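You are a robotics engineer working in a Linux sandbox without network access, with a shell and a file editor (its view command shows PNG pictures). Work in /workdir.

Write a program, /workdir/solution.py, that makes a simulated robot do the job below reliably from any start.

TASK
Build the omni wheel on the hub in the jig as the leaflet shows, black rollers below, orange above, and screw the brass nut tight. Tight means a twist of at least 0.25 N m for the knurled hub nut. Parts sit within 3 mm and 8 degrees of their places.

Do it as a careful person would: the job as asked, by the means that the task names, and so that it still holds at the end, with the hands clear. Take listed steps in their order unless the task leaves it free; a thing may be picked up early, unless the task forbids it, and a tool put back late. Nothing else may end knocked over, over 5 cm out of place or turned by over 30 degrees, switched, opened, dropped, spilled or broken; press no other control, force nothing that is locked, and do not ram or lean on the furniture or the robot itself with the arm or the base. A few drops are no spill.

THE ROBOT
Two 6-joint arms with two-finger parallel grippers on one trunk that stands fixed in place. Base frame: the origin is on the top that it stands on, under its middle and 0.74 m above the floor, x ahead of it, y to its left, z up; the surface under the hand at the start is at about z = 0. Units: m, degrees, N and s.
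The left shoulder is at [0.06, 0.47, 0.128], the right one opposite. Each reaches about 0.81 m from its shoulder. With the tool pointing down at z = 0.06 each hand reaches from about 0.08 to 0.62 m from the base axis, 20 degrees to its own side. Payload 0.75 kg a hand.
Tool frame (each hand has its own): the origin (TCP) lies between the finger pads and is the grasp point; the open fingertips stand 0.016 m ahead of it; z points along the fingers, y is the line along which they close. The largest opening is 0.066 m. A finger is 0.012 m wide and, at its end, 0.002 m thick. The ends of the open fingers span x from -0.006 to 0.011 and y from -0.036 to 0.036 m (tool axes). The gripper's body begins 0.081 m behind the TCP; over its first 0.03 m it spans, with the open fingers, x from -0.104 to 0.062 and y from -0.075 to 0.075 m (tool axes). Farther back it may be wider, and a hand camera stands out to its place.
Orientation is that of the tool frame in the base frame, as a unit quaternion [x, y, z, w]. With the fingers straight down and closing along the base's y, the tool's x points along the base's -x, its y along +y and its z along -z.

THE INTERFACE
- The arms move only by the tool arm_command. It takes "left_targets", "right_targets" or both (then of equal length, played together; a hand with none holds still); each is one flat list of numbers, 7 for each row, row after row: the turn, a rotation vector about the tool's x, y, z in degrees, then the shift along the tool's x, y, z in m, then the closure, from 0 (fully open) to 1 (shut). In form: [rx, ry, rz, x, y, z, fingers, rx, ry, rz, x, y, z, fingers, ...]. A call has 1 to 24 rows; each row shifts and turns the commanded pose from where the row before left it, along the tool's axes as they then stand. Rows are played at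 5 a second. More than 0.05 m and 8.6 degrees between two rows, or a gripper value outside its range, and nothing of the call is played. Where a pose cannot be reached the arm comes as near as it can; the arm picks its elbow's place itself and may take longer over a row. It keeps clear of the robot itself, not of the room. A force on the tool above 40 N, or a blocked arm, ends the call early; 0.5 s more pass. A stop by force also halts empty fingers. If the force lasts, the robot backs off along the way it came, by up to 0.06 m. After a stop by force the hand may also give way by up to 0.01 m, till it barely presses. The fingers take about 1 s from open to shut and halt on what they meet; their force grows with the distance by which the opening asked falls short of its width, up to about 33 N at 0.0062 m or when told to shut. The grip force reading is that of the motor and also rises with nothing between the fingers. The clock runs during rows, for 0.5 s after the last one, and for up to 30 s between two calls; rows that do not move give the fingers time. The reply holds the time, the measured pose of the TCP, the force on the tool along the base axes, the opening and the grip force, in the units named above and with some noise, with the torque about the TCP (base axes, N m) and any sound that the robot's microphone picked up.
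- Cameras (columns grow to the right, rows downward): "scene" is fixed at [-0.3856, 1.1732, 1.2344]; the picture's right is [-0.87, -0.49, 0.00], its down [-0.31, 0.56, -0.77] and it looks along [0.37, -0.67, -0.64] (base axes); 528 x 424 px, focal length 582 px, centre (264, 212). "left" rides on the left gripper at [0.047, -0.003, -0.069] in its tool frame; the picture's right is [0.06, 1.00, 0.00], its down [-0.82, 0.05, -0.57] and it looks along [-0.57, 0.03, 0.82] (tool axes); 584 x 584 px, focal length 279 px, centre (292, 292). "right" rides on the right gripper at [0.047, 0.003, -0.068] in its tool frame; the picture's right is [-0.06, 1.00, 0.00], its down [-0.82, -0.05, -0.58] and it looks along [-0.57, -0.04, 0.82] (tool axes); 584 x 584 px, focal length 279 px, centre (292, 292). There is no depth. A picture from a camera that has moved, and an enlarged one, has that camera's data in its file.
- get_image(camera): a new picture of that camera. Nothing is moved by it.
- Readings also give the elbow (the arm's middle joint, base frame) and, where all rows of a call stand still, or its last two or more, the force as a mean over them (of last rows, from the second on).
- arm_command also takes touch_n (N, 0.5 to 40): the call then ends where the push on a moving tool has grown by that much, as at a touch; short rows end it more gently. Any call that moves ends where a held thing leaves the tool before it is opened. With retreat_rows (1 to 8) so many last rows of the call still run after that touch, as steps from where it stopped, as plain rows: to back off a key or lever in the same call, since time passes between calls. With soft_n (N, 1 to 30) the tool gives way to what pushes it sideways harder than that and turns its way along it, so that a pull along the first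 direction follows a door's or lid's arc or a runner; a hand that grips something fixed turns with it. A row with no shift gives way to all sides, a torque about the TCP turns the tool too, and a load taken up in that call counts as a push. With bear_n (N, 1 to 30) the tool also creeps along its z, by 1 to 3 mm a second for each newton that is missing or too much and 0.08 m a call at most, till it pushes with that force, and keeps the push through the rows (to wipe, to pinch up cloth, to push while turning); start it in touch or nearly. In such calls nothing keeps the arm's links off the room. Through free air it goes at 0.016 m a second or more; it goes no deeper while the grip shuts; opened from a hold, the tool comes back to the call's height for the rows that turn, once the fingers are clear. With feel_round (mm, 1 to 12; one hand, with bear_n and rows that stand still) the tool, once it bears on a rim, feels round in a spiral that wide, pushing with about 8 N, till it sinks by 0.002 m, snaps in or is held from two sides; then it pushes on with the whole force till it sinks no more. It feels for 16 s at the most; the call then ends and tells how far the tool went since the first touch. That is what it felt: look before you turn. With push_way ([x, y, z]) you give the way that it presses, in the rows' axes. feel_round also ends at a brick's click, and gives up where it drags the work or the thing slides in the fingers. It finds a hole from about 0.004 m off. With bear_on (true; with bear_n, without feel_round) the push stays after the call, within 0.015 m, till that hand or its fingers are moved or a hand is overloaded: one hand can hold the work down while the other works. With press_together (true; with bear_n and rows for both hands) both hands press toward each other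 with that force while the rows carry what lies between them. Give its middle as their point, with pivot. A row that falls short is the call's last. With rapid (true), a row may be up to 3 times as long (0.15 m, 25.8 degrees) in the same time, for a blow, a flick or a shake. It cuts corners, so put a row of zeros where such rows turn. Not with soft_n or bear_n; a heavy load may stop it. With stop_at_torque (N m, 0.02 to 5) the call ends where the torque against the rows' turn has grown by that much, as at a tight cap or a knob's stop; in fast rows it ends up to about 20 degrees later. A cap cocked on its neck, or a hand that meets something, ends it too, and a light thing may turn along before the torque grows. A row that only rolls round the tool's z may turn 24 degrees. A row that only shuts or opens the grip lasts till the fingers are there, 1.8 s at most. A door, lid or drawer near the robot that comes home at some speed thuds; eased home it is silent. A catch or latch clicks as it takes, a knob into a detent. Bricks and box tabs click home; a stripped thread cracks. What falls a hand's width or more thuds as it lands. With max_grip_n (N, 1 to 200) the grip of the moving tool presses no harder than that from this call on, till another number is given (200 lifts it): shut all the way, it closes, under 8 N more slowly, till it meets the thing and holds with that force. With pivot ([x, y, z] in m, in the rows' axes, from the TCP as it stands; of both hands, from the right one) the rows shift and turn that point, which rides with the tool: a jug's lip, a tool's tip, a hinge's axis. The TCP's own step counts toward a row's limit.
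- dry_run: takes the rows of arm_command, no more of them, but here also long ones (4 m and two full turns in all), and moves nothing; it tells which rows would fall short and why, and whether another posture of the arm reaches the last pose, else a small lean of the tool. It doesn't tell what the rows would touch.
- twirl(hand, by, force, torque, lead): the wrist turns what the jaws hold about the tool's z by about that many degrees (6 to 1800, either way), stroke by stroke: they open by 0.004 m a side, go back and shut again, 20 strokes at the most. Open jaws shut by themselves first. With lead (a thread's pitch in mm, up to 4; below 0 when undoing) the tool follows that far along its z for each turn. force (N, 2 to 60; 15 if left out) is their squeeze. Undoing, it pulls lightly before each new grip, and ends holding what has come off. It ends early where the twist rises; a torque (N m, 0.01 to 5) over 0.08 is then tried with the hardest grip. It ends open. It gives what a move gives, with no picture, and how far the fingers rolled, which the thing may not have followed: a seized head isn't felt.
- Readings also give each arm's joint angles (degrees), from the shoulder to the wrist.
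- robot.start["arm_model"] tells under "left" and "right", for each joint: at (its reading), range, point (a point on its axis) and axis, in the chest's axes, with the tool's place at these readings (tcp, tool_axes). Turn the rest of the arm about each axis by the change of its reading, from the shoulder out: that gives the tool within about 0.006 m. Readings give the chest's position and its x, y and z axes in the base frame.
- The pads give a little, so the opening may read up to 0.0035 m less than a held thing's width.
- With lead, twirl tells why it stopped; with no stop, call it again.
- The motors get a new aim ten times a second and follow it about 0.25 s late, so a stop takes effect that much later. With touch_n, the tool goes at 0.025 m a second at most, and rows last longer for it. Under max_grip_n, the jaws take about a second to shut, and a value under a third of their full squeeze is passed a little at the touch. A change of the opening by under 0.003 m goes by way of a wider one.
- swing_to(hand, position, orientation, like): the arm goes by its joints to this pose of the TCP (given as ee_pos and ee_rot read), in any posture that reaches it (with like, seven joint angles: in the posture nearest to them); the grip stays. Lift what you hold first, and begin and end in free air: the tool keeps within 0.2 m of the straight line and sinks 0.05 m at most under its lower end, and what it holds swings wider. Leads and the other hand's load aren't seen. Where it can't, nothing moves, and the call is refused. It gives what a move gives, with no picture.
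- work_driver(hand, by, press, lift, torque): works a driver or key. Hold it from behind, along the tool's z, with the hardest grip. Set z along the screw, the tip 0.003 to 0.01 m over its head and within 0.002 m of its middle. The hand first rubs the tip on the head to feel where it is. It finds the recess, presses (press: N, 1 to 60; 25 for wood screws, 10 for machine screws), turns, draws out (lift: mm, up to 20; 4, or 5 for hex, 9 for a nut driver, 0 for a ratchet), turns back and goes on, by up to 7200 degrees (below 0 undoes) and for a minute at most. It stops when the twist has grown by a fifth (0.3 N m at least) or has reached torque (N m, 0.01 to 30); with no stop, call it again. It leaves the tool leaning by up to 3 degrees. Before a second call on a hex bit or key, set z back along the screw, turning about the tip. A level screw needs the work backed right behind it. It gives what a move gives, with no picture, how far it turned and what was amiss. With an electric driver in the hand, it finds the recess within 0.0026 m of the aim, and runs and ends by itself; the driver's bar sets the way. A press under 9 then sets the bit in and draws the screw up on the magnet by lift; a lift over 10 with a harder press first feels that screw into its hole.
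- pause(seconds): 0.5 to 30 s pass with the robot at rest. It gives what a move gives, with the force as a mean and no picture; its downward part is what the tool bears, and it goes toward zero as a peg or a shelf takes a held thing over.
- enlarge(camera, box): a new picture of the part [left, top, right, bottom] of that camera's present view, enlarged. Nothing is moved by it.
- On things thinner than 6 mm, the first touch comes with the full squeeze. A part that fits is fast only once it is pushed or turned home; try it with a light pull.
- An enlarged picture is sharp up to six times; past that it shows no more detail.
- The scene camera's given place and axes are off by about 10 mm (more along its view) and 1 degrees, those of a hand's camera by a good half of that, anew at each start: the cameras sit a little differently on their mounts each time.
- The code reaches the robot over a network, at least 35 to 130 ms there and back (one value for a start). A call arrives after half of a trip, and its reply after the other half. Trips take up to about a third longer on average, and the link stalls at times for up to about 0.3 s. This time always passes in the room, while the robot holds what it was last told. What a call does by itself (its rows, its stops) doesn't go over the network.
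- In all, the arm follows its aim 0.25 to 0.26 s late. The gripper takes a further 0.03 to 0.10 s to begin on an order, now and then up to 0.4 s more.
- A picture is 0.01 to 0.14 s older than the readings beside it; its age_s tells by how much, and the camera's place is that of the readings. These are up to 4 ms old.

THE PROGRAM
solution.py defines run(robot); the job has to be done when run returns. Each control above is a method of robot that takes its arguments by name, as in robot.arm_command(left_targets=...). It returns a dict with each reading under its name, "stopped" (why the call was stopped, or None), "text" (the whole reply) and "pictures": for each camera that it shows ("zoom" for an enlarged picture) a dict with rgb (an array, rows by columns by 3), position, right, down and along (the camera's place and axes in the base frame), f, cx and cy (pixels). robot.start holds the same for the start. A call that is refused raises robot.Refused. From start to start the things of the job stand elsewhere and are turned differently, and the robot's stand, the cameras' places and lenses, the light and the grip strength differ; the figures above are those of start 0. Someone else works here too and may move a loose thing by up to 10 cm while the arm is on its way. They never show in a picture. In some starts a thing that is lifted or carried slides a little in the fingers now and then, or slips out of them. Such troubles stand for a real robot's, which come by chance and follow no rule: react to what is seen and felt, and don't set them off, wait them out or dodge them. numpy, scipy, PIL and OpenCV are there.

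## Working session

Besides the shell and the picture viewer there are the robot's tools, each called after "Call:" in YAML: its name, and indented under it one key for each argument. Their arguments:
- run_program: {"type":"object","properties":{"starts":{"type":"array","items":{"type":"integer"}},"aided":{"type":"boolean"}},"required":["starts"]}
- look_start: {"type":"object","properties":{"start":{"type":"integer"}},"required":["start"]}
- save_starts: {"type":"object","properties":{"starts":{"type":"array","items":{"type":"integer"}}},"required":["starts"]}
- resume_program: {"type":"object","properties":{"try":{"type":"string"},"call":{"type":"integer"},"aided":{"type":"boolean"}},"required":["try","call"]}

Start 0 reads:
time_s: 0.0
left_ee_pos: [0.3359, 0.1073, 0.2542]
left_ee_rot: [0.003, 1.0, 0.007, -0.004]
left_contact_force: [-0.1, -0.8, -0.3]
left_torque: [-0.02, 0.0, -0.01]
left_opening: 0.0658
left_gripper_force: 0.1
left_joint angles: [52.8, 22.0, 0.0, 54.4, 0.0, 104.5, 52.4]
left_elbow: [0.1601, 0.3374, 0.3849]
right_ee_pos: [0.3338, -0.1133, 0.2543]
right_ee_rot: [-0.003, 1.0, -0.006, -0.004]
right_contact_force: [0.0, 0.3, 0.0]
right_torque: [0.04, 0.01, 0.03]
right_opening: 0.066
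right_gripper_force: 0.1
right_joint angles: [52.5, 20.2, 0.0, 57.2, 0.0, 103.4, 52.2]
right_elbow: [0.1589, -0.3441, 0.3886]
chest position: [-0.0001, 0.0001, 0.1282]
chest axes: [[1.0, 0.0004, 0.0], [-0.0004, 1.0, 0.0], [0.0, 0.0, 1.0]]
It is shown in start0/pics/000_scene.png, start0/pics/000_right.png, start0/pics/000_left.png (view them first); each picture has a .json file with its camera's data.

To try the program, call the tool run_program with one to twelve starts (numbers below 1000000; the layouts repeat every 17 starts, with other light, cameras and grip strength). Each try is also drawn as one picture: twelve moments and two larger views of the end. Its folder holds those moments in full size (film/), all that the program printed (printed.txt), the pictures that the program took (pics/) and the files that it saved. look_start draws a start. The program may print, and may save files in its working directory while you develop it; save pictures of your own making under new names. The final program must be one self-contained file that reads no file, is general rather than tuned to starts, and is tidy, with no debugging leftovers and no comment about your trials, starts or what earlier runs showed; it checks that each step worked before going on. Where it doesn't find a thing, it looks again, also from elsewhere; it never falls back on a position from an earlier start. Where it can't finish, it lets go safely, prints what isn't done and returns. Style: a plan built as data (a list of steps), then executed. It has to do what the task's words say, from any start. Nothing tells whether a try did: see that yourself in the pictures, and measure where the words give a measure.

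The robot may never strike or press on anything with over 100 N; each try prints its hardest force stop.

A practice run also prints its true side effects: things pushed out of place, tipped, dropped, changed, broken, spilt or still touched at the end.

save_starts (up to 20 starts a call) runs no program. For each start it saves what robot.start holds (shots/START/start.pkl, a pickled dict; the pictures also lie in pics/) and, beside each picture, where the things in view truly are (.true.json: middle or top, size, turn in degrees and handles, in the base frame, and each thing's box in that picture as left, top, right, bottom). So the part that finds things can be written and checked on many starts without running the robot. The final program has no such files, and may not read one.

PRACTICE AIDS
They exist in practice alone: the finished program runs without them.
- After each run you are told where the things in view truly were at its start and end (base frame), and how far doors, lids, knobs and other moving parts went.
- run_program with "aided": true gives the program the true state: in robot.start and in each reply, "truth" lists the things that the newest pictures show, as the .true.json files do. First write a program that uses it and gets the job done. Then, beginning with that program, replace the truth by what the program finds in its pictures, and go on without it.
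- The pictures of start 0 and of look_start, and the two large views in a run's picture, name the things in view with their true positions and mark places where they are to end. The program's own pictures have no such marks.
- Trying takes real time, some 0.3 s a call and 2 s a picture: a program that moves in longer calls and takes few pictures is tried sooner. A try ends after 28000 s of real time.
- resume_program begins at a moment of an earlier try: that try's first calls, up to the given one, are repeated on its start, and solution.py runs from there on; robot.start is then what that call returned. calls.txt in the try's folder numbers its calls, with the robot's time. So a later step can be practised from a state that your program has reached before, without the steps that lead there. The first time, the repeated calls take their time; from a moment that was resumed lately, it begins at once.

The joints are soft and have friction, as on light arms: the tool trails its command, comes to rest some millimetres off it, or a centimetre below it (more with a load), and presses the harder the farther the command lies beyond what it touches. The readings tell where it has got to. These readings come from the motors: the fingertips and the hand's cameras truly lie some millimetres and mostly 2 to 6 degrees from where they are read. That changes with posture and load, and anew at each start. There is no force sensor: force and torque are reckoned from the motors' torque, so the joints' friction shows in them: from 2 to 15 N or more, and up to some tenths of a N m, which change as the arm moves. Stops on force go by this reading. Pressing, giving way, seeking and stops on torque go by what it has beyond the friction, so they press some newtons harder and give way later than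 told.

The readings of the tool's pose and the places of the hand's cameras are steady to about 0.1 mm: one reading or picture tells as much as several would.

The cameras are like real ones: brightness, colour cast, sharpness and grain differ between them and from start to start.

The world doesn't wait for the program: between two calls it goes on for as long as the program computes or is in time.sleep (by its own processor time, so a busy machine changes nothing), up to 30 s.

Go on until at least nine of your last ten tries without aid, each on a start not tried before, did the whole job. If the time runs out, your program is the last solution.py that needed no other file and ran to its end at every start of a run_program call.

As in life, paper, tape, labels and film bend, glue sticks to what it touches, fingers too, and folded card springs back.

```bash
cd /workdir; ls -laR . | head -60; cat start0/pics/*.json; nproc; free -g
```

```text
.:
total 16
drwxr-xr-x  4 agent agent 4096 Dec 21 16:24 .
drwxr-xr-x 22 root  root  4096 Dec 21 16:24 ..
drwxr-xr-x  2 agent agent 4096 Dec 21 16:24 pics
drwxr-xr-x  3 agent agent 4096 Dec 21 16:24 start0

./pics:
total 8
drwxr-xr-x 2 agent agent 4096 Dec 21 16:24 .
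drwxr-xr-x 4 agent agent 4096 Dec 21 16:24 ..

./start0:
total 12
drwxr-xr-x 3 agent agent 4096 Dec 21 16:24 .
drwxr-xr-x 4 agent agent 4096 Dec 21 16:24 ..
drwxr-xr-x 2 agent agent 4096 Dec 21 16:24 pics

./start0/pics:
total 1168
drwxr-xr-x 2 agent agent   4096 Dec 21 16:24 .
drwxr-xr-x 3 agent agent   4096 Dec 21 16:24 ..
-rw-r--r-- 1 agent agent    197 Jan  1  1970 000_left.json
-rw-r--r-- 1 agent agent 437991 Jan  1  1970 000_left.png
-rw-r--r-- 1 agent agent    201 Jan  1  1970 000_right.json
-rw-r--r-- 1 agent agent 410350 Jan  1  1970 000_right.png
-rw-r--r-- 1 agent agent    198 Jan  1  1970 000_scene.json
-rw-r--r-- 1 agent agent 322136 Jan  1  1970 000_scene.png
{"position": [0.2888, 0.1038, 0.3238], "right": [-0.0547, 0.9984, 0.0157], "down": [0.8219, 0.0361, 0.5686], "along": [0.5671, 0.044, -0.8224], "f": 279.1, "cx": 292.0, "cy": 292.0, "age_s": 0.042}{"position": [0.2882, -0.1109, 0.3231], "right": [0.0547, 0.9984, -0.0122], "down": [0.8213, -0.0379, 0.5691], "along": [0.5678, -0.0412, -0.8222], "f": 279.1, "cx": 292.0, "cy": 292.0, "age_s": 0.024}{"position": [-0.3856, 1.1732, 1.2344], "right": [-0.8738, -0.4863, 0.0], "down": [-0.3107, 0.5584, -0.7692], "along": [0.3741, -0.6721, -0.639], "f": 582.5, "cx": 264.0, "cy": 212.0, "age_s": 0.07}2
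               total        used        free      shared  buff/cache   available
Mem:               3           0           3           0           0           3
Swap:              0           0           0
```

View /workdir/start0/pics/000_scene.png

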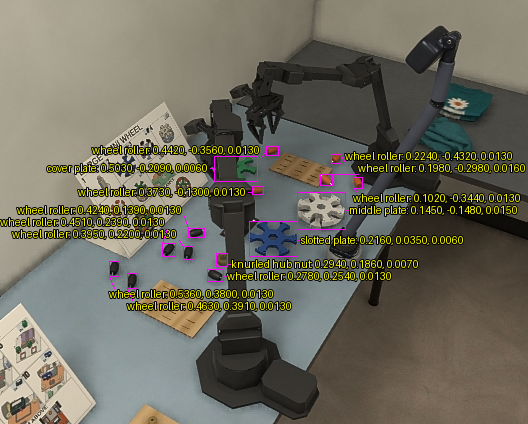

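View /workdir/start0/pics/000_right.png

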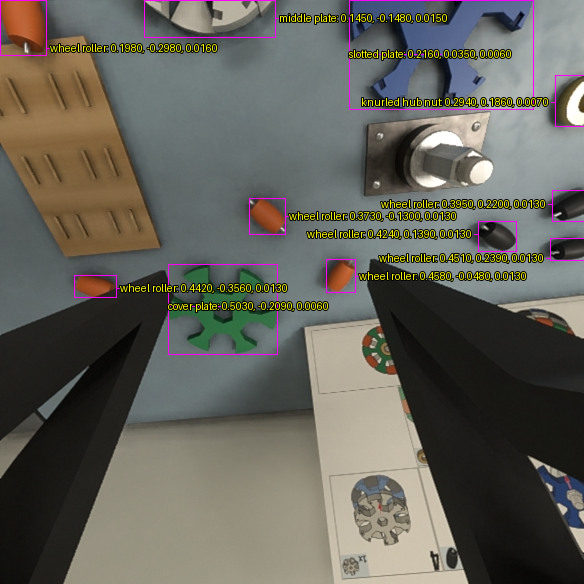

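View /workdir/start0/pics/000_left.png

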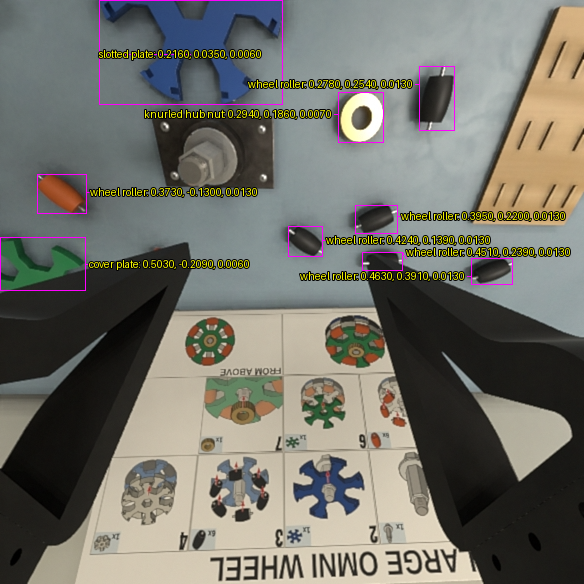

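Call:
save_starts:
  starts: [0,1,2,3,4,5,6,7,8,9,10,11,12,13,14,15,16]

```text
shots/0: start.pkl, pics/000_scene.true.json, pics/000_right.true.json, pics/000_left.true.json
shots/1: start.pkl, pics/000_scene.true.json, pics/000_right.true.json, pics/000_left.true.json
shots/2: start.pkl, pics/000_scene.true.json, pics/000_right.true.json, pics/000_left.true.json
shots/3: start.pkl, pics/000_scene.true.json, pics/000_right.true.json, pics/000_left.true.json
shots/4: start.pkl, pics/000_scene.true.json, pics/000_right.true.json, pics/000_left.true.json
shots/5: start.pkl, pics/000_scene.true.json, pics/000_right.true.json, pics/000_left.true.json
shots/6: start.pkl, pics/000_scene.true.json, pics/000_right.true.json, pics/000_left.true.json
shots/7: start.pkl, pics/000_scene.true.json, pics/000_right.true.json, pics/000_left.true.json
shots/8: start.pkl, pics/000_scene.true.json, pics/000_right.true.json, pics/000_left.true.json
shots/9: start.pkl, pics/000_scene.true.json, pics/000_right.true.json, pics/000_left.true.json
shots/10: start.pkl, pics/000_scene.true.json, pics/000_right.true.json, pics/000_left.true.json
shots/11: start.pkl, pics/000_scene.true.json, pics/000_right.true.json, pics/000_left.true.json
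shots/12: start.pkl, pics/000_scene.true.json, pics/000_right.true.json, pics/000_left.true.json
shots/13: start.pkl, pics/000_scene.true.json, pics/000_right.true.json, pics/000_left.true.json
shots/14: start.pkl, pics/000_scene.true.json, pics/000_right.true.json, pics/000_left.true.json
shots/15: start.pkl, pics/000_scene.true.json, pics/000_right.true.json, pics/000_left.true.json
shots/16: start.pkl, pics/000_scene.true.json, pics/000_right.true.json, pics/000_left.true.json
```

Call:
look_start:
  start: 1

```text
time_s: 0.0
left_ee_pos: [0.3142, 0.2759, 0.2561]
left_ee_rot: [0.001, 1.0, 0.004, -0.005]
left_contact_force: [0.4, 0.0, -0.1]
left_torque: [0.0, -0.01, -0.01]
left_opening: 0.0661
left_gripper_force: 0.1
left_joint angles: [37.4, -6.8, 0.0, 92.5, 0.0, 95.1, 37.3]
left_elbow: [0.0762, 0.4554, 0.4347]
right_ee_pos: [0.3456, -0.0725, 0.2542]
right_ee_rot: [-0.003, 1.0, -0.007, -0.005]
right_contact_force: [1.4, 2.7, 2.4]
right_torque: [-0.08, 0.03, 0.0]
right_opening: 0.066
right_gripper_force: 0.1
right_joint angles: [54.3, 32.6, 0.0, 36.8, 0.0, 111.5, 54.0]
right_elbow: [0.1877, -0.2987, 0.3508]
chest position: [-0.0, -0.0001, 0.1278]
chest axes: [[1.0, 0.0, 0.0], [0.0, 1.0, 0.0], [0.0, 0.0, 1.0]]
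pictures: runs/002_start1/pics/000_scene.png, runs/002_start1/pics/000_right.png, runs/002_start1/pics/000_left.png
```

```bash
cd /workdir; ls -R shots/0 runs; cat shots/0/pics/000_scene.true.json; echo; cat shots/0/pics/000_left.true.json; python3 -c "
import pickle
s=pickle.load(open('shots/0/start.pkl','rb'))
for k,v in s.items():
    if k=='pictures':
        for c,p in v.items(): print(c,{a:(b if a!='rgb' else b.shape) for a,b in p.items()})
    else: print(k,v)
"; python3 -V; pip list 2>/dev/null
```

```text
runs:
002_start1

runs/002_start1:
pics

runs/002_start1/pics:
000_left.json
000_left.png
000_right.json
000_right.png
000_scene.json
000_scene.png

shots/0:
pics
start.pkl

shots/0/pics:
000_left.json
000_left.png
000_left.true.json
000_right.json
000_right.png
000_right.true.json
000_scene.json
000_scene.png
000_scene.true.json
{"time_s": 0.0, "things": [{"name": "slotted plate", "centre": [0.216, 0.035, 0.006], "size": [0.141, 0.147, 0.012], "yaw": 178.0, "tilt": 0, "foot_top_z": [0.0, 0.012], "box": [249, 221, 297, 256]}, {"name": "middle plate", "centre": [0.145, -0.148, 0.015], "size": [0.147, 0.147, 0.03], "yaw": -167.0, "tilt": 0, "foot_top_z": [0.0, 0.03], "box": [297, 192, 345, 229]}, {"name": "cover plate", "centre": [0.503, -0.209, 0.006], "size": [0.147, 0.141, 0.012], "yaw": 76.0, "tilt": 0, "foot_top_z": [0.0, 0.012], "box": [214, 156, 257, 181]}, {"name": "wheel roller", "centre": [0.395, 0.22, 0.013], "size": [0.05, 0.025, 0.025], "yaw": -65.0, "tilt": 0, "foot_top_z": [0.0, 0.025], "box": [183, 246, 193, 259]}, {"name": "wheel roller", "centre": [0.278, 0.254, 0.013], "size": [0.05, 0.025, 0.025], "yaw": -179.0, "tilt": 0, "foot_top_z": [0.0, 0.025], "box": [207, 269, 223, 281]}, {"name": "wheel roller", "centre": [0.536, 0.38, 0.013], "size":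 [0.05, 0.025, 0.025], "yaw": 121.0, "tilt": 0, "foot_top_z": [0.0, 0.025], "box": [109, 261, 119, 276]}, {"name": "wheel roller", "centre": [0.451, 0.239, 0.013], "size": [0.05, 0.025, 0.025], "yaw": -84.0, "tilt": 0, "foot_top_z": [0.0, 0.025], "box": [162, 243, 175, 256]}, {"name": "wheel roller", "centre": [0.463, 0.391, 0.013], "size": [0.05, 0.025, 0.025], "yaw": -61.0, "tilt": 0, "foot_top_z": [0.0, 0.025], "box": [127, 273, 137, 288]}, {"name": "wheel roller", "centre": [0.424, 0.139, 0.013], "size": [0.05, 0.025, 0.025], "yaw": -125.0, "tilt": 0, "foot_top_z": [0.0, 0.025], "box": [188, 228, 204, 237]}, {"name": "wheel roller", "centre": [0.224, -0.432, 0.013], "size": [0.05, 0.025, 0.025], "yaw": 86.0, "tilt": 0, "foot_top_z": [0.0, 0.025], "box": [331, 154, 341, 163]}, {"name": "wheel roller", "centre": [0.458, -0.048, 0.013], "size": [0.05, 0.025, 0.025], "yaw": -33.0, "tilt": 0, "foot_top_z": [0.0, 0.025]}, {"name": "wheel roller", "centre": [0.373, -0.13, 0.013], "size": [0.05, 0.025, 0.025], "yaw": -138.0, "tilt": 0, "foot_top_z": [0.0, 0.025], "box": [252, 186, 263, 194]}, {"name": "wheel roller", "centre": [0.198, -0.298, 0.016], "size": [0.05, 0.025, 0.025], "yaw": 170.0, "tilt": 22, "foot_top_z": [-0.006, 0.038], "box": [320, 174, 332, 185]}, {"name": "wheel roller", "centre": [0.442, -0.356, 0.013], "size": [0.05, 0.025, 0.025], "yaw": 62.0, "tilt": 0, "foot_top_z": [0.0, 0.025], "box": [266, 146, 278, 155]}, {"name": "wheel roller", "centre": [0.102, -0.344, 0.013], "size": [0.05, 0.025, 0.025], "yaw": -47.0, "tilt": 0, "foot_top_z": [0.0, 0.025], "box": [353, 177, 362, 188]}, {"name": "knurled hub nut", "centre": [0.294, 0.186, 0.007], "size": [0.042, 0.042, 0.014], "yaw": -85.0, "tilt": 0, "foot_top_z": [0.0, 0.014], "box": [216, 253, 227, 266]}]}
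{"time_s": 0.0, "things": [{"name": "slotted plate", "centre": [0.216, 0.035, 0.006], "size": [0.141, 0.147, 0.012], "yaw": 178.0, "tilt": 0, "foot_top_z": [0.0, 0.012], "box": [99, 0, 282, 104]}, {"name": "middle plate", "centre": [0.145, -0.148, 0.015], "size": [0.147, 0.147, 0.03], "yaw": -167.0, "tilt": 0, "foot_top_z": [0.0, 0.03]}, {"name": "cover plate", "centre": [0.503, -0.209, 0.006], "size": [0.147, 0.141, 0.012], "yaw": 76.0, "tilt": 0, "foot_top_z": [0.0, 0.012], "box": [0, 237, 85, 290]}, {"name": "wheel roller", "centre": [0.395, 0.22, 0.013], "size": [0.05, 0.025, 0.025], "yaw": -65.0, "tilt": 0, "foot_top_z": [0.0, 0.025], "box": [355, 205, 397, 233]}, {"name": "wheel roller", "centre": [0.278, 0.254, 0.013], "size": [0.05, 0.025, 0.025], "yaw": -179.0, "tilt": 0, "foot_top_z": [0.0, 0.025], "box": [419, 66, 454, 130]}, {"name": "wheel roller", "centre": [0.536, 0.38, 0.013], "size": [0.05, 0.025, 0.025], "yaw": 121.0, "tilt": 0, "foot_top_z": [0.0, 0.025]}, {"name": "wheel roller", "centre": [0.451, 0.239, 0.013], "size": [0.05, 0.025, 0.025], "yaw": -84.0, "tilt": 0, "foot_top_z": [0.0, 0.025], "box": [362, 252, 402, 270]}, {"name": "wheel roller", "centre": [0.463, 0.391, 0.013], "size": [0.05, 0.025, 0.025], "yaw": -61.0, "tilt": 0, "foot_top_z": [0.0, 0.025], "box": [471, 258, 512, 284]}, {"name": "wheel roller", "centre": [0.424, 0.139, 0.013], "size": [0.05, 0.025, 0.025], "yaw": -125.0, "tilt": 0, "foot_top_z": [0.0, 0.025], "box": [288, 226, 322, 256]}, {"name": "wheel roller", "centre": [0.224, -0.432, 0.013], "size": [0.05, 0.025, 0.025], "yaw": 86.0, "tilt": 0, "foot_top_z": [0.0, 0.025]}, {"name": "wheel roller", "centre": [0.458, -0.048, 0.013], "size": [0.05, 0.025, 0.025], "yaw": -33.0, "tilt": 0, "foot_top_z": [0.0, 0.025]}, {"name": "wheel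 roller", "centre": [0.373, -0.13, 0.013], "size": [0.05, 0.025, 0.025], "yaw": -138.0, "tilt": 0, "foot_top_z": [0.0, 0.025], "box": [37, 174, 86, 213]}, {"name": "wheel roller", "centre": [0.198, -0.298, 0.016], "size": [0.05, 0.025, 0.025], "yaw": 170.0, "tilt": 22, "foot_top_z": [-0.006, 0.038]}, {"name": "wheel roller", "centre": [0.442, -0.356, 0.013], "size": [0.05, 0.025, 0.025], "yaw": 62.0, "tilt": 0, "foot_top_z": [0.0, 0.025]}, {"name": "wheel roller", "centre": [0.102, -0.344, 0.013], "size": [0.05, 0.025, 0.025], "yaw": -47.0, "tilt": 0, "foot_top_z": [0.0, 0.025]}, {"name": "knurled hub nut", "centre": [0.294, 0.186, 0.007], "size": [0.042, 0.042, 0.014], "yaw": -85.0, "tilt": 0, "foot_top_z": [0.0, 0.014], "box": [338, 92, 383, 142]}]}stopped None
text time_s: 0.0
left_ee_pos: [0.3359, 0.1073, 0.2542]
left_ee_rot: [0.003, 1.0, 0.007, -0.004]
left_contact_force: [-0.1, -0.8, -0.3]
left_torque: [-0.02, 0.0, -0.01]
left_opening: 0.0658
left_gripper_force: 0.1
left_joint angles: [52.8, 22.0, 0.0, 54.4, 0.0, 104.5, 52.4]
left_elbow: [0.1601, 0.3374, 0.3849]
right_ee_pos: [0.3338, -0.1133, 0.2543]
right_ee_rot: [-0.003, 1.0, -0.006, -0.004]
right_contact_force: [0.0, 0.3, 0.0]
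right_torque: [0.04, 0.01, 0.03]
right_opening: 0.066
right_gripper_force: 0.1
right_joint angles: [52.5, 20.2, 0.0, 57.2, 0.0, 103.4, 52.2]
right_elbow: [0.1589, -0.3441, 0.3886]
chest position: [-0.0001, 0.0001, 0.1282]
chest axes: [[1.0, 0.0004, 0.0], [-0.0004, 1.0, 0.0], [0.0, 0.0, 1.0]]
time_s 0.0
left_ee_pos [0.3359, 0.1073, 0.2542]
left_ee_rot [0.003, 1.0, 0.007, -0.004]
left_contact_force [-0.1, -0.8, -0.3]
left_torque [-0.02, 0.0, -0.01]
left_opening 0.0658
left_gripper_force 0.1
left_joint angles [52.8, 22.0, 0.0, 54.4, 0.0, 104.5, 52.4]
left_elbow [0.1601, 0.3374, 0.3849]
right_ee_pos [0.3338, -0.1133, 0.2543]
right_ee_rot [-0.003, 1.0, -0.006, -0.004]
right_contact_force [0.0, 0.3, 0.0]
right_torque [0.04, 0.01, 0.03]
right_opening 0.066
right_gripper_force 0.1
right_joint angles [52.5, 20.2, 0.0, 57.2, 0.0, 103.4, 52.2]
right_elbow [0.1589, -0.3441, 0.3886]
chest position [-0.0001, 0.0001, 0.1282]
chest axes [[1.0, 0.0004, 0.0], [-0.0004, 1.0, 0.0], [0.0, 0.0, 1.0]]
scene {'position': array([-0.3856,  1.1732,  1.2344]), 'right': array([-0.8738, -0.4863,  0.    ]), 'down': array([-0.3107,  0.5584, -0.7692]), 'along': array([ 0.3741, -0.6721, -0.639 ]), 'f': 582.5, 'cx': 264.0, 'cy': 212.0, 'age_s': 0.07, 'rgb': (424, 528, 3)}
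right {'position': array([ 0.2882, -0.1109,  0.3231]), 'right': array([ 0.0547,  0.9984, -0.0122]), 'down': array([ 0.8213, -0.0379,  0.5691]), 'along': array([ 0.5678, -0.0412, -0.8222]), 'f': 279.1, 'cx': 292.0, 'cy': 292.0, 'age_s': 0.024, 'rgb': (584, 584, 3)}
left {'position': array([0.2888, 0.1038, 0.3238]), 'right': array([-0.0547,  0.9984,  0.0157]), 'down': array([0.8219, 0.0361, 0.5686]), 'along': array([ 0.5671,  0.044 , -0.8224]), 'f': 279.1, 'cx': 292.0, 'cy': 292.0, 'age_s': 0.042, 'rgb': (584, 584, 3)}
arm_model {'left': {'at': [52.78, 22.03, 0.0, 54.43, -0.05, 104.54, 52.42], 'range': [[-175.0, 175.0], [-104.0, 70.0], [0.0, 0.0], [2.0, 178.0], [-175.0, 175.0], [-105.0, 126.0], [-175.0, 175.0]], 'point': [[0.06, 0.47, -0.048], [0.06, 0.47, 0.0], [0.06, 0.47, 0.0], [0.1614, 0.3364, 0.2558], [0.2791, 0.1816, 0.3026], [0.3379, 0.1042, 0.326], [0.3368, 0.1057, 0.2213]], 'axis': [[0.0, 0.0, -1.0], [0.7963, 0.6049, 0.0], [0.0, 0.0, 0.0], [0.7963, 0.6049, 0.0], [-0.588, 0.7742, -0.2342], [0.7962, 0.605, 0.0008], [0.01, -0.0144, 0.9998]], 'slides': [False, False, False, False, False, False, False], 'tcp': [0.3359, 0.107, 0.1263], 'tool_axes': [[-0.9999, 0.0053, 0.0092], [0.0055, 0.9999, 0.0143], [-0.0092, 0.0144, -0.9999]]}, 'right': {'at': [52.5, 20.25, 0.0, 57.24, -0.05, 103.42, 52.16], 'range': [[-175.0, 175.0], [-104.0, 70.0], [0.0, 0.0], [2.0, 178.0], [-175.0, 175.0], [-105.0, 126.0], [-175.0, 175.0]], 'point': [[0.06, -0.47, -0.048], [0.06, -0.47, 0.0], [0.06, -0.47, 0.0], [0.1572, -0.3433, 0.2609], [0.2761, -0.1884, 0.3042], [0.3355, -0.111, 0.3259], [0.3346, -0.1123, 0.2211]], 'axis': [[0.0, 0.0, 1.0], [-0.7933, 0.6088, 0.0], [0.0, 0.0, 0.0], [-0.7933, 0.6088, 0.0], [0.5943, 0.7745, 0.2167], [-0.7932, 0.6089, -0.0008], [-0.009, -0.0131, -0.9999]], 'slides':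 [False, False, False, False, False, False, False], 'tcp': [0.3338, -0.1136, 0.1262], 'tool_axes': [[-1.0, -0.0048, 0.0083], [-0.005, 0.9999, -0.0131], [-0.0082, -0.0131, -0.9999]]}}
Python 3.13.15
```

View /workdir/runs/002_start1/pics/000_scene.png

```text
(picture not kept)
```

```bash
cd /workdir; mkdir -p tmp; cat > tools.py <<'EOF'
import numpy as np, cv2, json, pickle
from PIL import Image, ImageDraw
def montage(ims, cols, out, scale=1.0, labels=None):
    ims=[np.array(Image.open(i).convert('RGB')) if isinstance(i,str) else i for i in ims]
    ims=[cv2.resize(i,None,fx=scale,fy=scale,interpolation=cv2.INTER_AREA if scale<1 else cv2.INTER_CUBIC) for i in ims]
    h=max(i.shape[0] for i in ims); w=max(i.shape[1] for i in ims)
    rows=(len(ims)+cols-1)//cols
    M=np.zeros((rows*h,cols*w,3),np.uint8)
    for k,i in enumerate(ims):
        if i.ndim==2: i=np.stack([i]*3,-1)
        i=np.ascontiguousarray(i)
        if labels: cv2.putText(i,str(labels[k]),(4,16),cv2.FONT_HERSHEY_SIMPLEX,0.55,(255,255,0),1,cv2.LINE_AA)
        M[k//cols*h:k//cols*h+i.shape[0],k%cols*w:k%cols*w+i.shape[1]]=i
    Image.fromarray(M).save(out)
EOF
python3 -c "
from tools import *
montage([f'shots/{i}/pics/000_scene.png' for i in range(9)],3,'tmp/m1.png',labels=list(range(9)))
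montage([f'shots/{i}/pics/000_scene.png' for i in range(9,17)],3,'tmp/m2.png',labels=list(range(9,17)))
for i in range(17):
    s=pickle.load(open(f'shots/{i}/start.pkl','rb'))
    print(i, s['pictures']['scene']['position'], s['pictures']['scene']['f'], s['left_ee_pos'], s['right_ee_pos'], s['chest position'], s['arm_model']['left']['point'][0], s['pictures']['left']['f'])
    seen={}
    for c in ['scene','left','right']:
        for t in json.load(open(f'shots/{i}/pics/000_{c}.true.json'))['things']:
            seen[(t['name'],tuple(t['centre']))]=t
    print('   ', '; '.join(f\"{t['name'][:6]} {t['centre']} y{t['yaw']:.0f}\"+(f' t{t[\"tilt\"]}' if t['tilt'] else '') for t in seen.values()))
"
```

```text
0 [-0.3856  1.1732  1.2344] 582.5 [0.3359, 0.1073, 0.2542] [0.3338, -0.1133, 0.2543] [-0.0001, 0.0001, 0.1282] [0.06, 0.47, -0.048] 279.1
    slotte [0.216, 0.035, 0.006] y178; middle [0.145, -0.148, 0.015] y-167; cover  [0.503, -0.209, 0.006] y76; wheel  [0.395, 0.22, 0.013] y-65; wheel  [0.278, 0.254, 0.013] y-179; wheel  [0.536, 0.38, 0.013] y121; wheel  [0.451, 0.239, 0.013] y-84; wheel  [0.463, 0.391, 0.013] y-61; wheel  [0.424, 0.139, 0.013] y-125; wheel  [0.224, -0.432, 0.013] y86; wheel  [0.458, -0.048, 0.013] y-33; wheel  [0.373, -0.13, 0.013] y-138; wheel  [0.198, -0.298, 0.016] y170 t22; wheel  [0.442, -0.356, 0.013] y62; wheel  [0.102, -0.344, 0.013] y-47; knurle [0.294, 0.186, 0.007] y-85
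1 [-0.2599 -0.5581  0.8697] 474.9 [0.3142, 0.2759, 0.2561] [0.3456, -0.0725, 0.2542] [-0.0, -0.0001, 0.1278] [0.06, 0.47, -0.048] 279.1
    slotte [0.233, 0.203, 0.006] y-47; middle [0.166, -0.135, 0.015] y172; cover  [0.373, -0.11, 0.006] y-76; wheel  [0.419, 0.233, 0.013] y-106; wheel  [0.261, 0.43, 0.021] y-11 t6; wheel  [0.431, 0.466, 0.013] y-136; wheel  [0.39, 0.084, 0.013] y-19; wheel  [0.122, 0.339, 0.013] y165; wheel  [0.209, 0.523, 0.013] y14; wheel  [0.127, 0.022, 0.013] y74; wheel  [0.032, -0.204, 0.013] y-51; wheel  [0.203, 0.043, 0.013] y65; wheel  [0.243, -0.469, 0.013] y94; wheel  [0.411, -0.385, 0.013] y-15; wheel  [0.442, -0.264, 0.013] y179; knurle [0.426, 0.383, 0.007] y-100
2 [-0.3377  0.6233  1.0911] 582.5 [0.3286, 0.1284, 0.2547] [0.3039, -0.1806, 0.2977] [-0.0002, 0.0001, 0.128] [0.06, 0.47, -0.048] 279.1
    slotte [0.221, 0.144, 0.006] y-94; middle [0.172, -0.141, 0.015] y77; cover  [0.396, -0.245, 0.006] y-78; wheel  [0.438, 0.349, 0.021] y-110; wheel  [0.186, -0.009, 0.013] y-62; wheel  [0.5, 0.12, 0.013] y86; wheel  [0.465, 0.034, 0.013] y127; wheel  [0.2, 0.313, 0.013] y-134; wheel  [0.401, 0.102, 0.013] y-151; wheel  [0.5, -0.488, 0.013] y-38; wheel  [0.263, -0.331, 0.013] y176; wheel  [0.174, -0.289, 0.013] y34; wheel  [0.587, -0.285, 0.013] y19; wheel  [0.473, -0.074, 0.013] y-179; wheel  [0.21, -0.564, 0.013] y-9; knurle [0.431, 0.176, 0.007] y-60
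3 [-0.4512  1.306   1.2556] 582.5 [0.3927, 0.4145, 0.256] [0.2857, -0.0402, 0.2537] [-0.0001, -0.0, 0.128] [0.06, 0.47, -0.048] 279.1
    slotte [0.179, 0.275, 0.006] y-16; middle [0.137, 0.026, 0.015] y0; cover  [0.581, -0.131, 0.006] y-104; wheel  [0.349, 0.312, 0.013] y113; wheel  [0.461, 0.317, 0.013] y-31; wheel  [0.411, 0.582, 0.013] y30; wheel  [0.472, 0.245, 0.013] y-59; wheel  [0.383, 0.171, 0.013] y61; wheel  [0.478, 0.437, 0.013] y117 t27; wheel  [0.06, -0.272, 0.013] y40; wheel  [0.329, -0.4, 0.013] y84; wheel  [0.305, -0.046, 0.013] y91; wheel  [0.446, -0.365, 0.013] y-84; wheel  [0.132, -0.277, 0.013] y-39; wheel  [0.425, -0.013, 0.013] y-69; knurle [0.47, 0.516, 0.007] y-81
4 [-0.2521 -0.6832  1.3012] 582.5 [0.32, 0.1477, 0.2548] [0.3427, -0.0835, 0.2542] [-0.0, 0.0001, 0.128] [0.06, 0.47, -0.048] 279.1
    slotte [0.275, 0.175, 0.006] y-78; middle [0.13, -0.136, 0.015] y-79; cover  [0.369, -0.187, 0.006] y-55; wheel  [0.202, 0.043, 0.013] y-80; wheel  [0.482, 0.261, 0.013] y162; wheel  [0.279, 0.302, 0.021] y72; wheel  [0.263, 0.493, 0.013] y-101; wheel  [0.393, 0.42, 0.018] y-100 t30; wheel  [0.545, 0.338, 0.013] y120; wheel  [0.568, -0.251, 0.013] y118; wheel  [0.21, -0.441, 0.018] y-86 t34; wheel  [0.515, -0.457, 0.013] y-117; wheel  [0.125, -0.326, 0.016] y4 t21; wheel  [0.207, -0.371, 0.021] y16; wheel  [0.29, -0.517, 0.013] y-19; knurle [0.429, 0.138, 0.007] y-121
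5 [-0.4556 -0.8143  0.923 ] 582.5 [0.3063, 0.2856, 0.3449] [0.3007, -0.4701, 0.3252] [0.0, -0.0001, 0.1278] [0.06, 0.47, -0.048] 279.1
    slotte [0.213, 0.189, 0.006] y-171; middle [0.177, -0.058, 0.015] y120; cover  [0.455, -0.145, 0.006] y-78; wheel  [0.286, 0.546, 0.013] y35; wheel  [0.524, 0.457, 0.013] y-103; wheel  [0.331, 0.315, 0.021] y-17 t4; wheel  [0.067, 0.336, 0.013] y132; wheel  [0.405, 0.23, 0.013] y180; wheel  [0.385, 0.147, 0.013] y158; wheel  [0.393, -0.336, 0.013] y112; wheel  [0.549, -0.302, 0.013] y-178; wheel  [0.237, -0.385, 0.013] y156; wheel  [0.201, -0.255, 0.021] y114; wheel  [0.423, -0.026, 0.013] y15; wheel  [0.298, -0.416, 0.013] y-91; knurle [0.484, 0.049, 0.007] y-158
6 [-0.425   0.9452  1.4673] 582.5 [0.2966, 0.1924, 0.2562] [0.2753, -0.0876, 0.2959] [0.0001, -0.0, 0.1282] [0.06, 0.47, -0.048] 279.1
    slotte [0.378, 0.181, 0.006] y-105; middle [0.164, -0.149, 0.015] y-122; cover  [0.524, -0.272, 0.006] y80; wheel  [0.262, 0.466, 0.013] y-78; wheel  [0.176, 0.003, 0.013] y10; wheel  [0.475, 0.309, 0.013] y-158; wheel  [0.07, 0.248, 0.013] y-85; wheel  [0.236, 0.346, 0.021] y-39 t4; wheel  [0.492, 0.409, 0.013] y-14; wheel  [0.312, -0.178, 0.013] y99; wheel  [0.091, -0.317, 0.013] y-98; wheel  [0.396, -0.17, 0.013] y128; wheel  [0.334, -0.473, 0.013] y-141; wheel  [0.36, -0.067, 0.018] y8; wheel  [0.336, -0.257, 0.013] y-167; knurle [0.469, 0.038, 0.007] y-133
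7 [-0.3261  1.2177  1.299 ] 582.5 [0.3262, 0.1346, 0.2548] [0.3374, -0.1032, 0.2542] [0.0001, -0.0002, 0.1281] [0.06, 0.47, -0.048] 279.1
    slotte [0.135, 0.177, 0.006] y-84; middle [0.189, -0.193, 0.015] y88; cover  [0.506, -0.232, 0.006] y-32; wheel  [0.256, 0.471, 0.013] y-122; wheel  [0.396, 0.402, 0.013] y16; wheel  [-0.001, 0.303, 0.013] y-171; wheel  [0.396, 0.289, 0.013] y-97; wheel  [0.283, 0.235, 0.013] y-160; wheel  [0.169, 0.066, 0.013] y175; wheel  [0.353, -0.502, 0.013] y-155; wheel  [0.041, -0.338, 0.013] y-49; wheel  [0.472, -0.425, 0.013] y-137; wheel  [0.264, -0.471, 0.013] y-137 t116; wheel  [0.139, 0.002, 0.013] y-152; wheel  [0.246, -0.363, 0.021] y-167; knurle [0.368, 0.118, 0.007] y101
8 [-0.1776 -0.806   1.2029] 582.5 [0.3226, 0.1432, 0.255] [0.2741, -0.0905, 0.2991] [-0.0, 0.0, 0.128] [0.06, 0.47, -0.048] 279.1
    slotte [0.176, 0.094, 0.006] y-128; middle [0.117, -0.181, 0.015] y-61; cover  [0.505, -0.218, 0.006] y-86; wheel  [0.269, 0.482, 0.013] y-110; wheel  [0.423, 0.459, 0.013] y138; wheel  [0.437, 0.142, 0.013] y67; wheel  [0.219, 0.362, 0.021] y-52; wheel  [0.446, 0.058, 0.013] y145; wheel  [0.226, 0.259, 0.013] y166; wheel  [0.441, -0.48, 0.013] y13; wheel  [0.306, -0.128, 0.013] y-129; wheel  [0.383, -0.103, 0.013] y-68; wheel  [0.265, -0.496, 0.013] y-130; wheel  [0.281, -0.228, 0.013] y-17; wheel  [0.466, -0.397, 0.013] y-69; knurle [0.329, 0.119, 0.007] y30
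9 [-0.0858  0.5956  0.9571] 398.8 [0.2729, 0.0933, 0.2875] [0.3245, -0.1377, 0.2541] [0.0, 0.0001, 0.128] [0.06, 0.47, -0.048] 279.1
    slotte [0.378, 0.176, 0.006] y154; middle [0.191, -0.187, 0.015] y43; cover  [0.484, -0.181, 0.006] y-82; wheel  [0.147, 0.247, 0.013] y-126; wheel  [0.187, 0.488, 0.013] y33 t56; wheel  [0.449, 0.411, 0.013] y58; wheel  [0.21, 0.029, 0.013] y-125; wheel  [0.13, 0.137, 0.013] y-1; wheel  [0.259, 0.48, 0.013] y80; wheel  [0.382, -0.525, 0.013] y96; wheel  [0.394, -0.345, 0.021] y-80; wheel  [0.328, -0.358, 0.021] y-80 t75; wheel  [0.322, -0.477, 0.013] y20; wheel  [0.461, -0.366, 0.013] y133; wheel  [0.218, -0.481, 0.013] y36; knurle [0.391, 0.481, 0.007] y101
10 [-0.7688 -1.0858  1.0703] 582.5 [0.2882, 0.3453, 0.327] [0.288, -0.0161, 0.2542] [0.0002, -0.0, 0.128] [0.06, 0.47, -0.048] 279.1
    slotte [0.188, 0.254, 0.006] y105; middle [0.158, 0.05, 0.015] y-30; cover  [0.494, -0.099, 0.006] y-172; wheel  [0.416, 0.428, 0.017] y-16 t24; wheel  [0.344, 0.327, 0.013] y149; wheel  [0.253, 0.616, 0.013] y-76; wheel  [0.467, 0.284, 0.013] y110; wheel  [0.469, 0.361, 0.013] y-25; wheel  [0.377, 0.151, 0.014] y25 t18; wheel  [0.092, -0.198, 0.013] y-30; wheel  [0.355, -0.398, 0.013] y101; wheel  [0.51, -0.23, 0.013] y133; wheel  [0.195, -0.163, 0.013] y-35; wheel  [0.447, -0.308, 0.013] y-101; wheel  [0.123, -0.31, 0.013] y-101; knurle [0.422, 0.215, 0.007] y-101
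11 [-0.4979 -0.458   0.6843] 531.2 [0.3154, 0.2746, 0.2773] [0.2882, -0.0221, 0.2539] [-0.0, 0.0, 0.1281] [0.06, 0.47, -0.048] 279.1
    slotte [0.366, 0.234, 0.006] y-88; middle [0.271, -0.098, 0.015] y179; cover  [0.563, -0.188, 0.006] y178; wheel  [0.517, 0.537, 0.013] y156; wheel  [0.295, 0.295, 0.013] y-180 t71; wheel  [0.433, 0.589, 0.013] y-130; wheel  [0.203, 0.047, 0.013] y-17; wheel  [0.084, 0.321, 0.013] y74; wheel  [0.424, 0.382, 0.021] y122; wheel  [0.036, -0.224, 0.013] y-172; wheel  [0.355, -0.386, 0.013] y86; wheel  [0.416, -0.035, 0.013] y-18; wheel  [0.108, -0.011, 0.013] y160; wheel  [0.185, -0.38, 0.013] y121; wheel  [0.494, -0.053, 0.013] y-34; knurle [0.423, 0.064, 0.007] y4
12 [-0.5622 -0.9301  0.8996] 582.5 [0.3207, 0.1463, 0.2548] [0.3291, -0.1257, 0.2546] [0.0002, 0.0, 0.128] [0.06, 0.47, -0.048] 279.1
    slotte [0.182, 0.137, 0.006] y-72; middle [0.141, -0.075, 0.015] y-96; cover  [0.372, -0.212, 0.006] y-98; wheel  [0.483, 0.176, 0.013] y-178; wheel  [0.376, 0.164, 0.013] y-172; wheel  [0.462, 0.008, 0.013] y-136; wheel  [0.429, 0.441, 0.013] y-40; wheel  [0.225, 0.485, 0.013] y-99; wheel  [0.382, 0.264, 0.013] y-161; wheel  [0.158, -0.217, 0.013] y-110; wheel  [0.206, -0.492, 0.013] y132; wheel  [0.48, -0.497, 0.013] y-147; wheel  [0.344, -0.496, 0.013] y104; wheel  [0.517, -0.282, 0.013] y51; wheel  [0.422, -0.43, 0.013] y95; knurle [0.343, 0.102, 0.007] y-35
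13 [-0.2789 -0.6645  1.2007] 582.5 [0.3323, 0.2531, 0.2557] [0.2871, -0.0329, 0.2535] [-0.0, -0.0001, 0.1279] [0.06, 0.47, -0.048] 279.1
    slotte [0.164, 0.22, 0.006] y-116; middle [0.252, -0.089, 0.015] y-92; cover  [0.429, -0.099, 0.006] y-97; wheel  [0.344, 0.255, 0.013] y2 t69; wheel  [0.309, 0.45, 0.022] y-93; wheel  [0.313, 0.279, 0.013] y-145; wheel  [0.191, 0.545, 0.013] y-108; wheel  [0.475, 0.245, 0.013] y-41; wheel  [0.428, 0.312, 0.013] y34; wheel  [0.474, -0.281, 0.013] y-1; wheel  [0.291, -0.362, 0.013] y-111; wheel  [0.211, 0.042, 0.013] y-114; wheel  [0.16, -0.336, 0.013] y-99; wheel  [0.562, -0.25, 0.013] y-149; wheel  [0.419, -0.397, 0.013] y53; knurle [0.451, 0.041, 0.007] y87
14 [-0.3372 -0.4704  0.7852] 468.5 [0.2867, 0.2071, 0.2828] [0.2887, -0.0196, 0.254] [-0.0001, -0.0001, 0.128] [0.06, 0.47, -0.048] 279.1
    slotte [0.167, 0.167, 0.006] y160; middle [0.191, -0.077, 0.015] y136; cover  [0.445, -0.014, 0.006] y84; wheel  [0.475, 0.517, 0.013] y-75; wheel  [0.474, 0.43, 0.013] y55; wheel  [0.369, 0.522, 0.013] y-59; wheel  [0.431, 0.154, 0.013] y-23; wheel  [0.445, 0.244, 0.013] y-62; wheel  [0.376, 0.321, 0.021] y164; wheel  [0.174, -0.247, 0.013] y-44; wheel  [0.286, -0.324, 0.013] y32; wheel  [0.124, -0.345, 0.013] y70; wheel  [0.451, -0.322, 0.013] y-68; wheel  [0.356, -0.366, 0.013] y1 t116; wheel  [0.37, -0.142, 0.021] y-1; knurle [0.482, 0.316, 0.007] y13
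15 [-0.197   1.3969  1.1744] 582.5 [0.3438, 0.2372, 0.2553] [0.2835, -0.0574, 0.2948] [0.0002, 0.0, 0.1281] [0.06, 0.47, -0.048] 279.1
    slotte [0.386, 0.139, 0.006] y-12; middle [0.159, -0.045, 0.015] y-89; cover  [0.451, -0.229, 0.006] y-87; wheel  [0.195, 0.29, 0.021] y19 t6; wheel  [0.461, 0.414, 0.013] y-75; wheel  [0.483, 0.309, 0.013] y96; wheel  [0.385, 0.478, 0.013] y-122; wheel  [0.395, 0.29, 0.015] y-158 t17; wheel  [0.231, 0.446, 0.013] y155; wheel  [0.092, -0.253, 0.021] y-45; wheel  [0.569, -0.269, 0.013] y-74; wheel  [0.191, -0.185, 0.021] y90; wheel  [0.358, -0.39, 0.013] y102; wheel  [0.284, -0.45, 0.013] y98; wheel  [0.476, -0.4, 0.013] y69; knurle [0.4, -0.026, 0.007] y-108
16 [-0.2774 -0.9775  1.488 ] 582.5 [0.3114, 0.1673, 0.2552] [0.3338, -0.1144, 0.2543] [-0.0, -0.0, 0.1281] [0.06, 0.47, -0.048] 279.1
    slotte [0.31, 0.122, 0.006] y-154; middle [0.183, -0.177, 0.015] y98; cover  [0.426, -0.186, 0.006] y106; wheel  [0.494, 0.359, 0.013] y175; wheel  [0.455, 0.191, 0.013] y8; wheel  [0.095, 0.341, 0.013] y114; wheel  [0.322, 0.47, 0.013] y-82; wheel  [0.34, 0.258, 0.013] y-23; wheel  [0.606, -0.263, 0.013] y-164; wheel  [0.539, -0.34, 0.013] y48; wheel  [0.125, -0.311, 0.013] y35; wheel  [0.271, -0.398, 0.021] y-163 t23; wheel  [0.211, -0.466, 0.013] y-179; wheel  [0.429, -0.466, 0.013] y-152 t98; knurle [0.466, 0.253, 0.007] y-102; hex hu [0.33, -0.01, 0.057] y-90
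```

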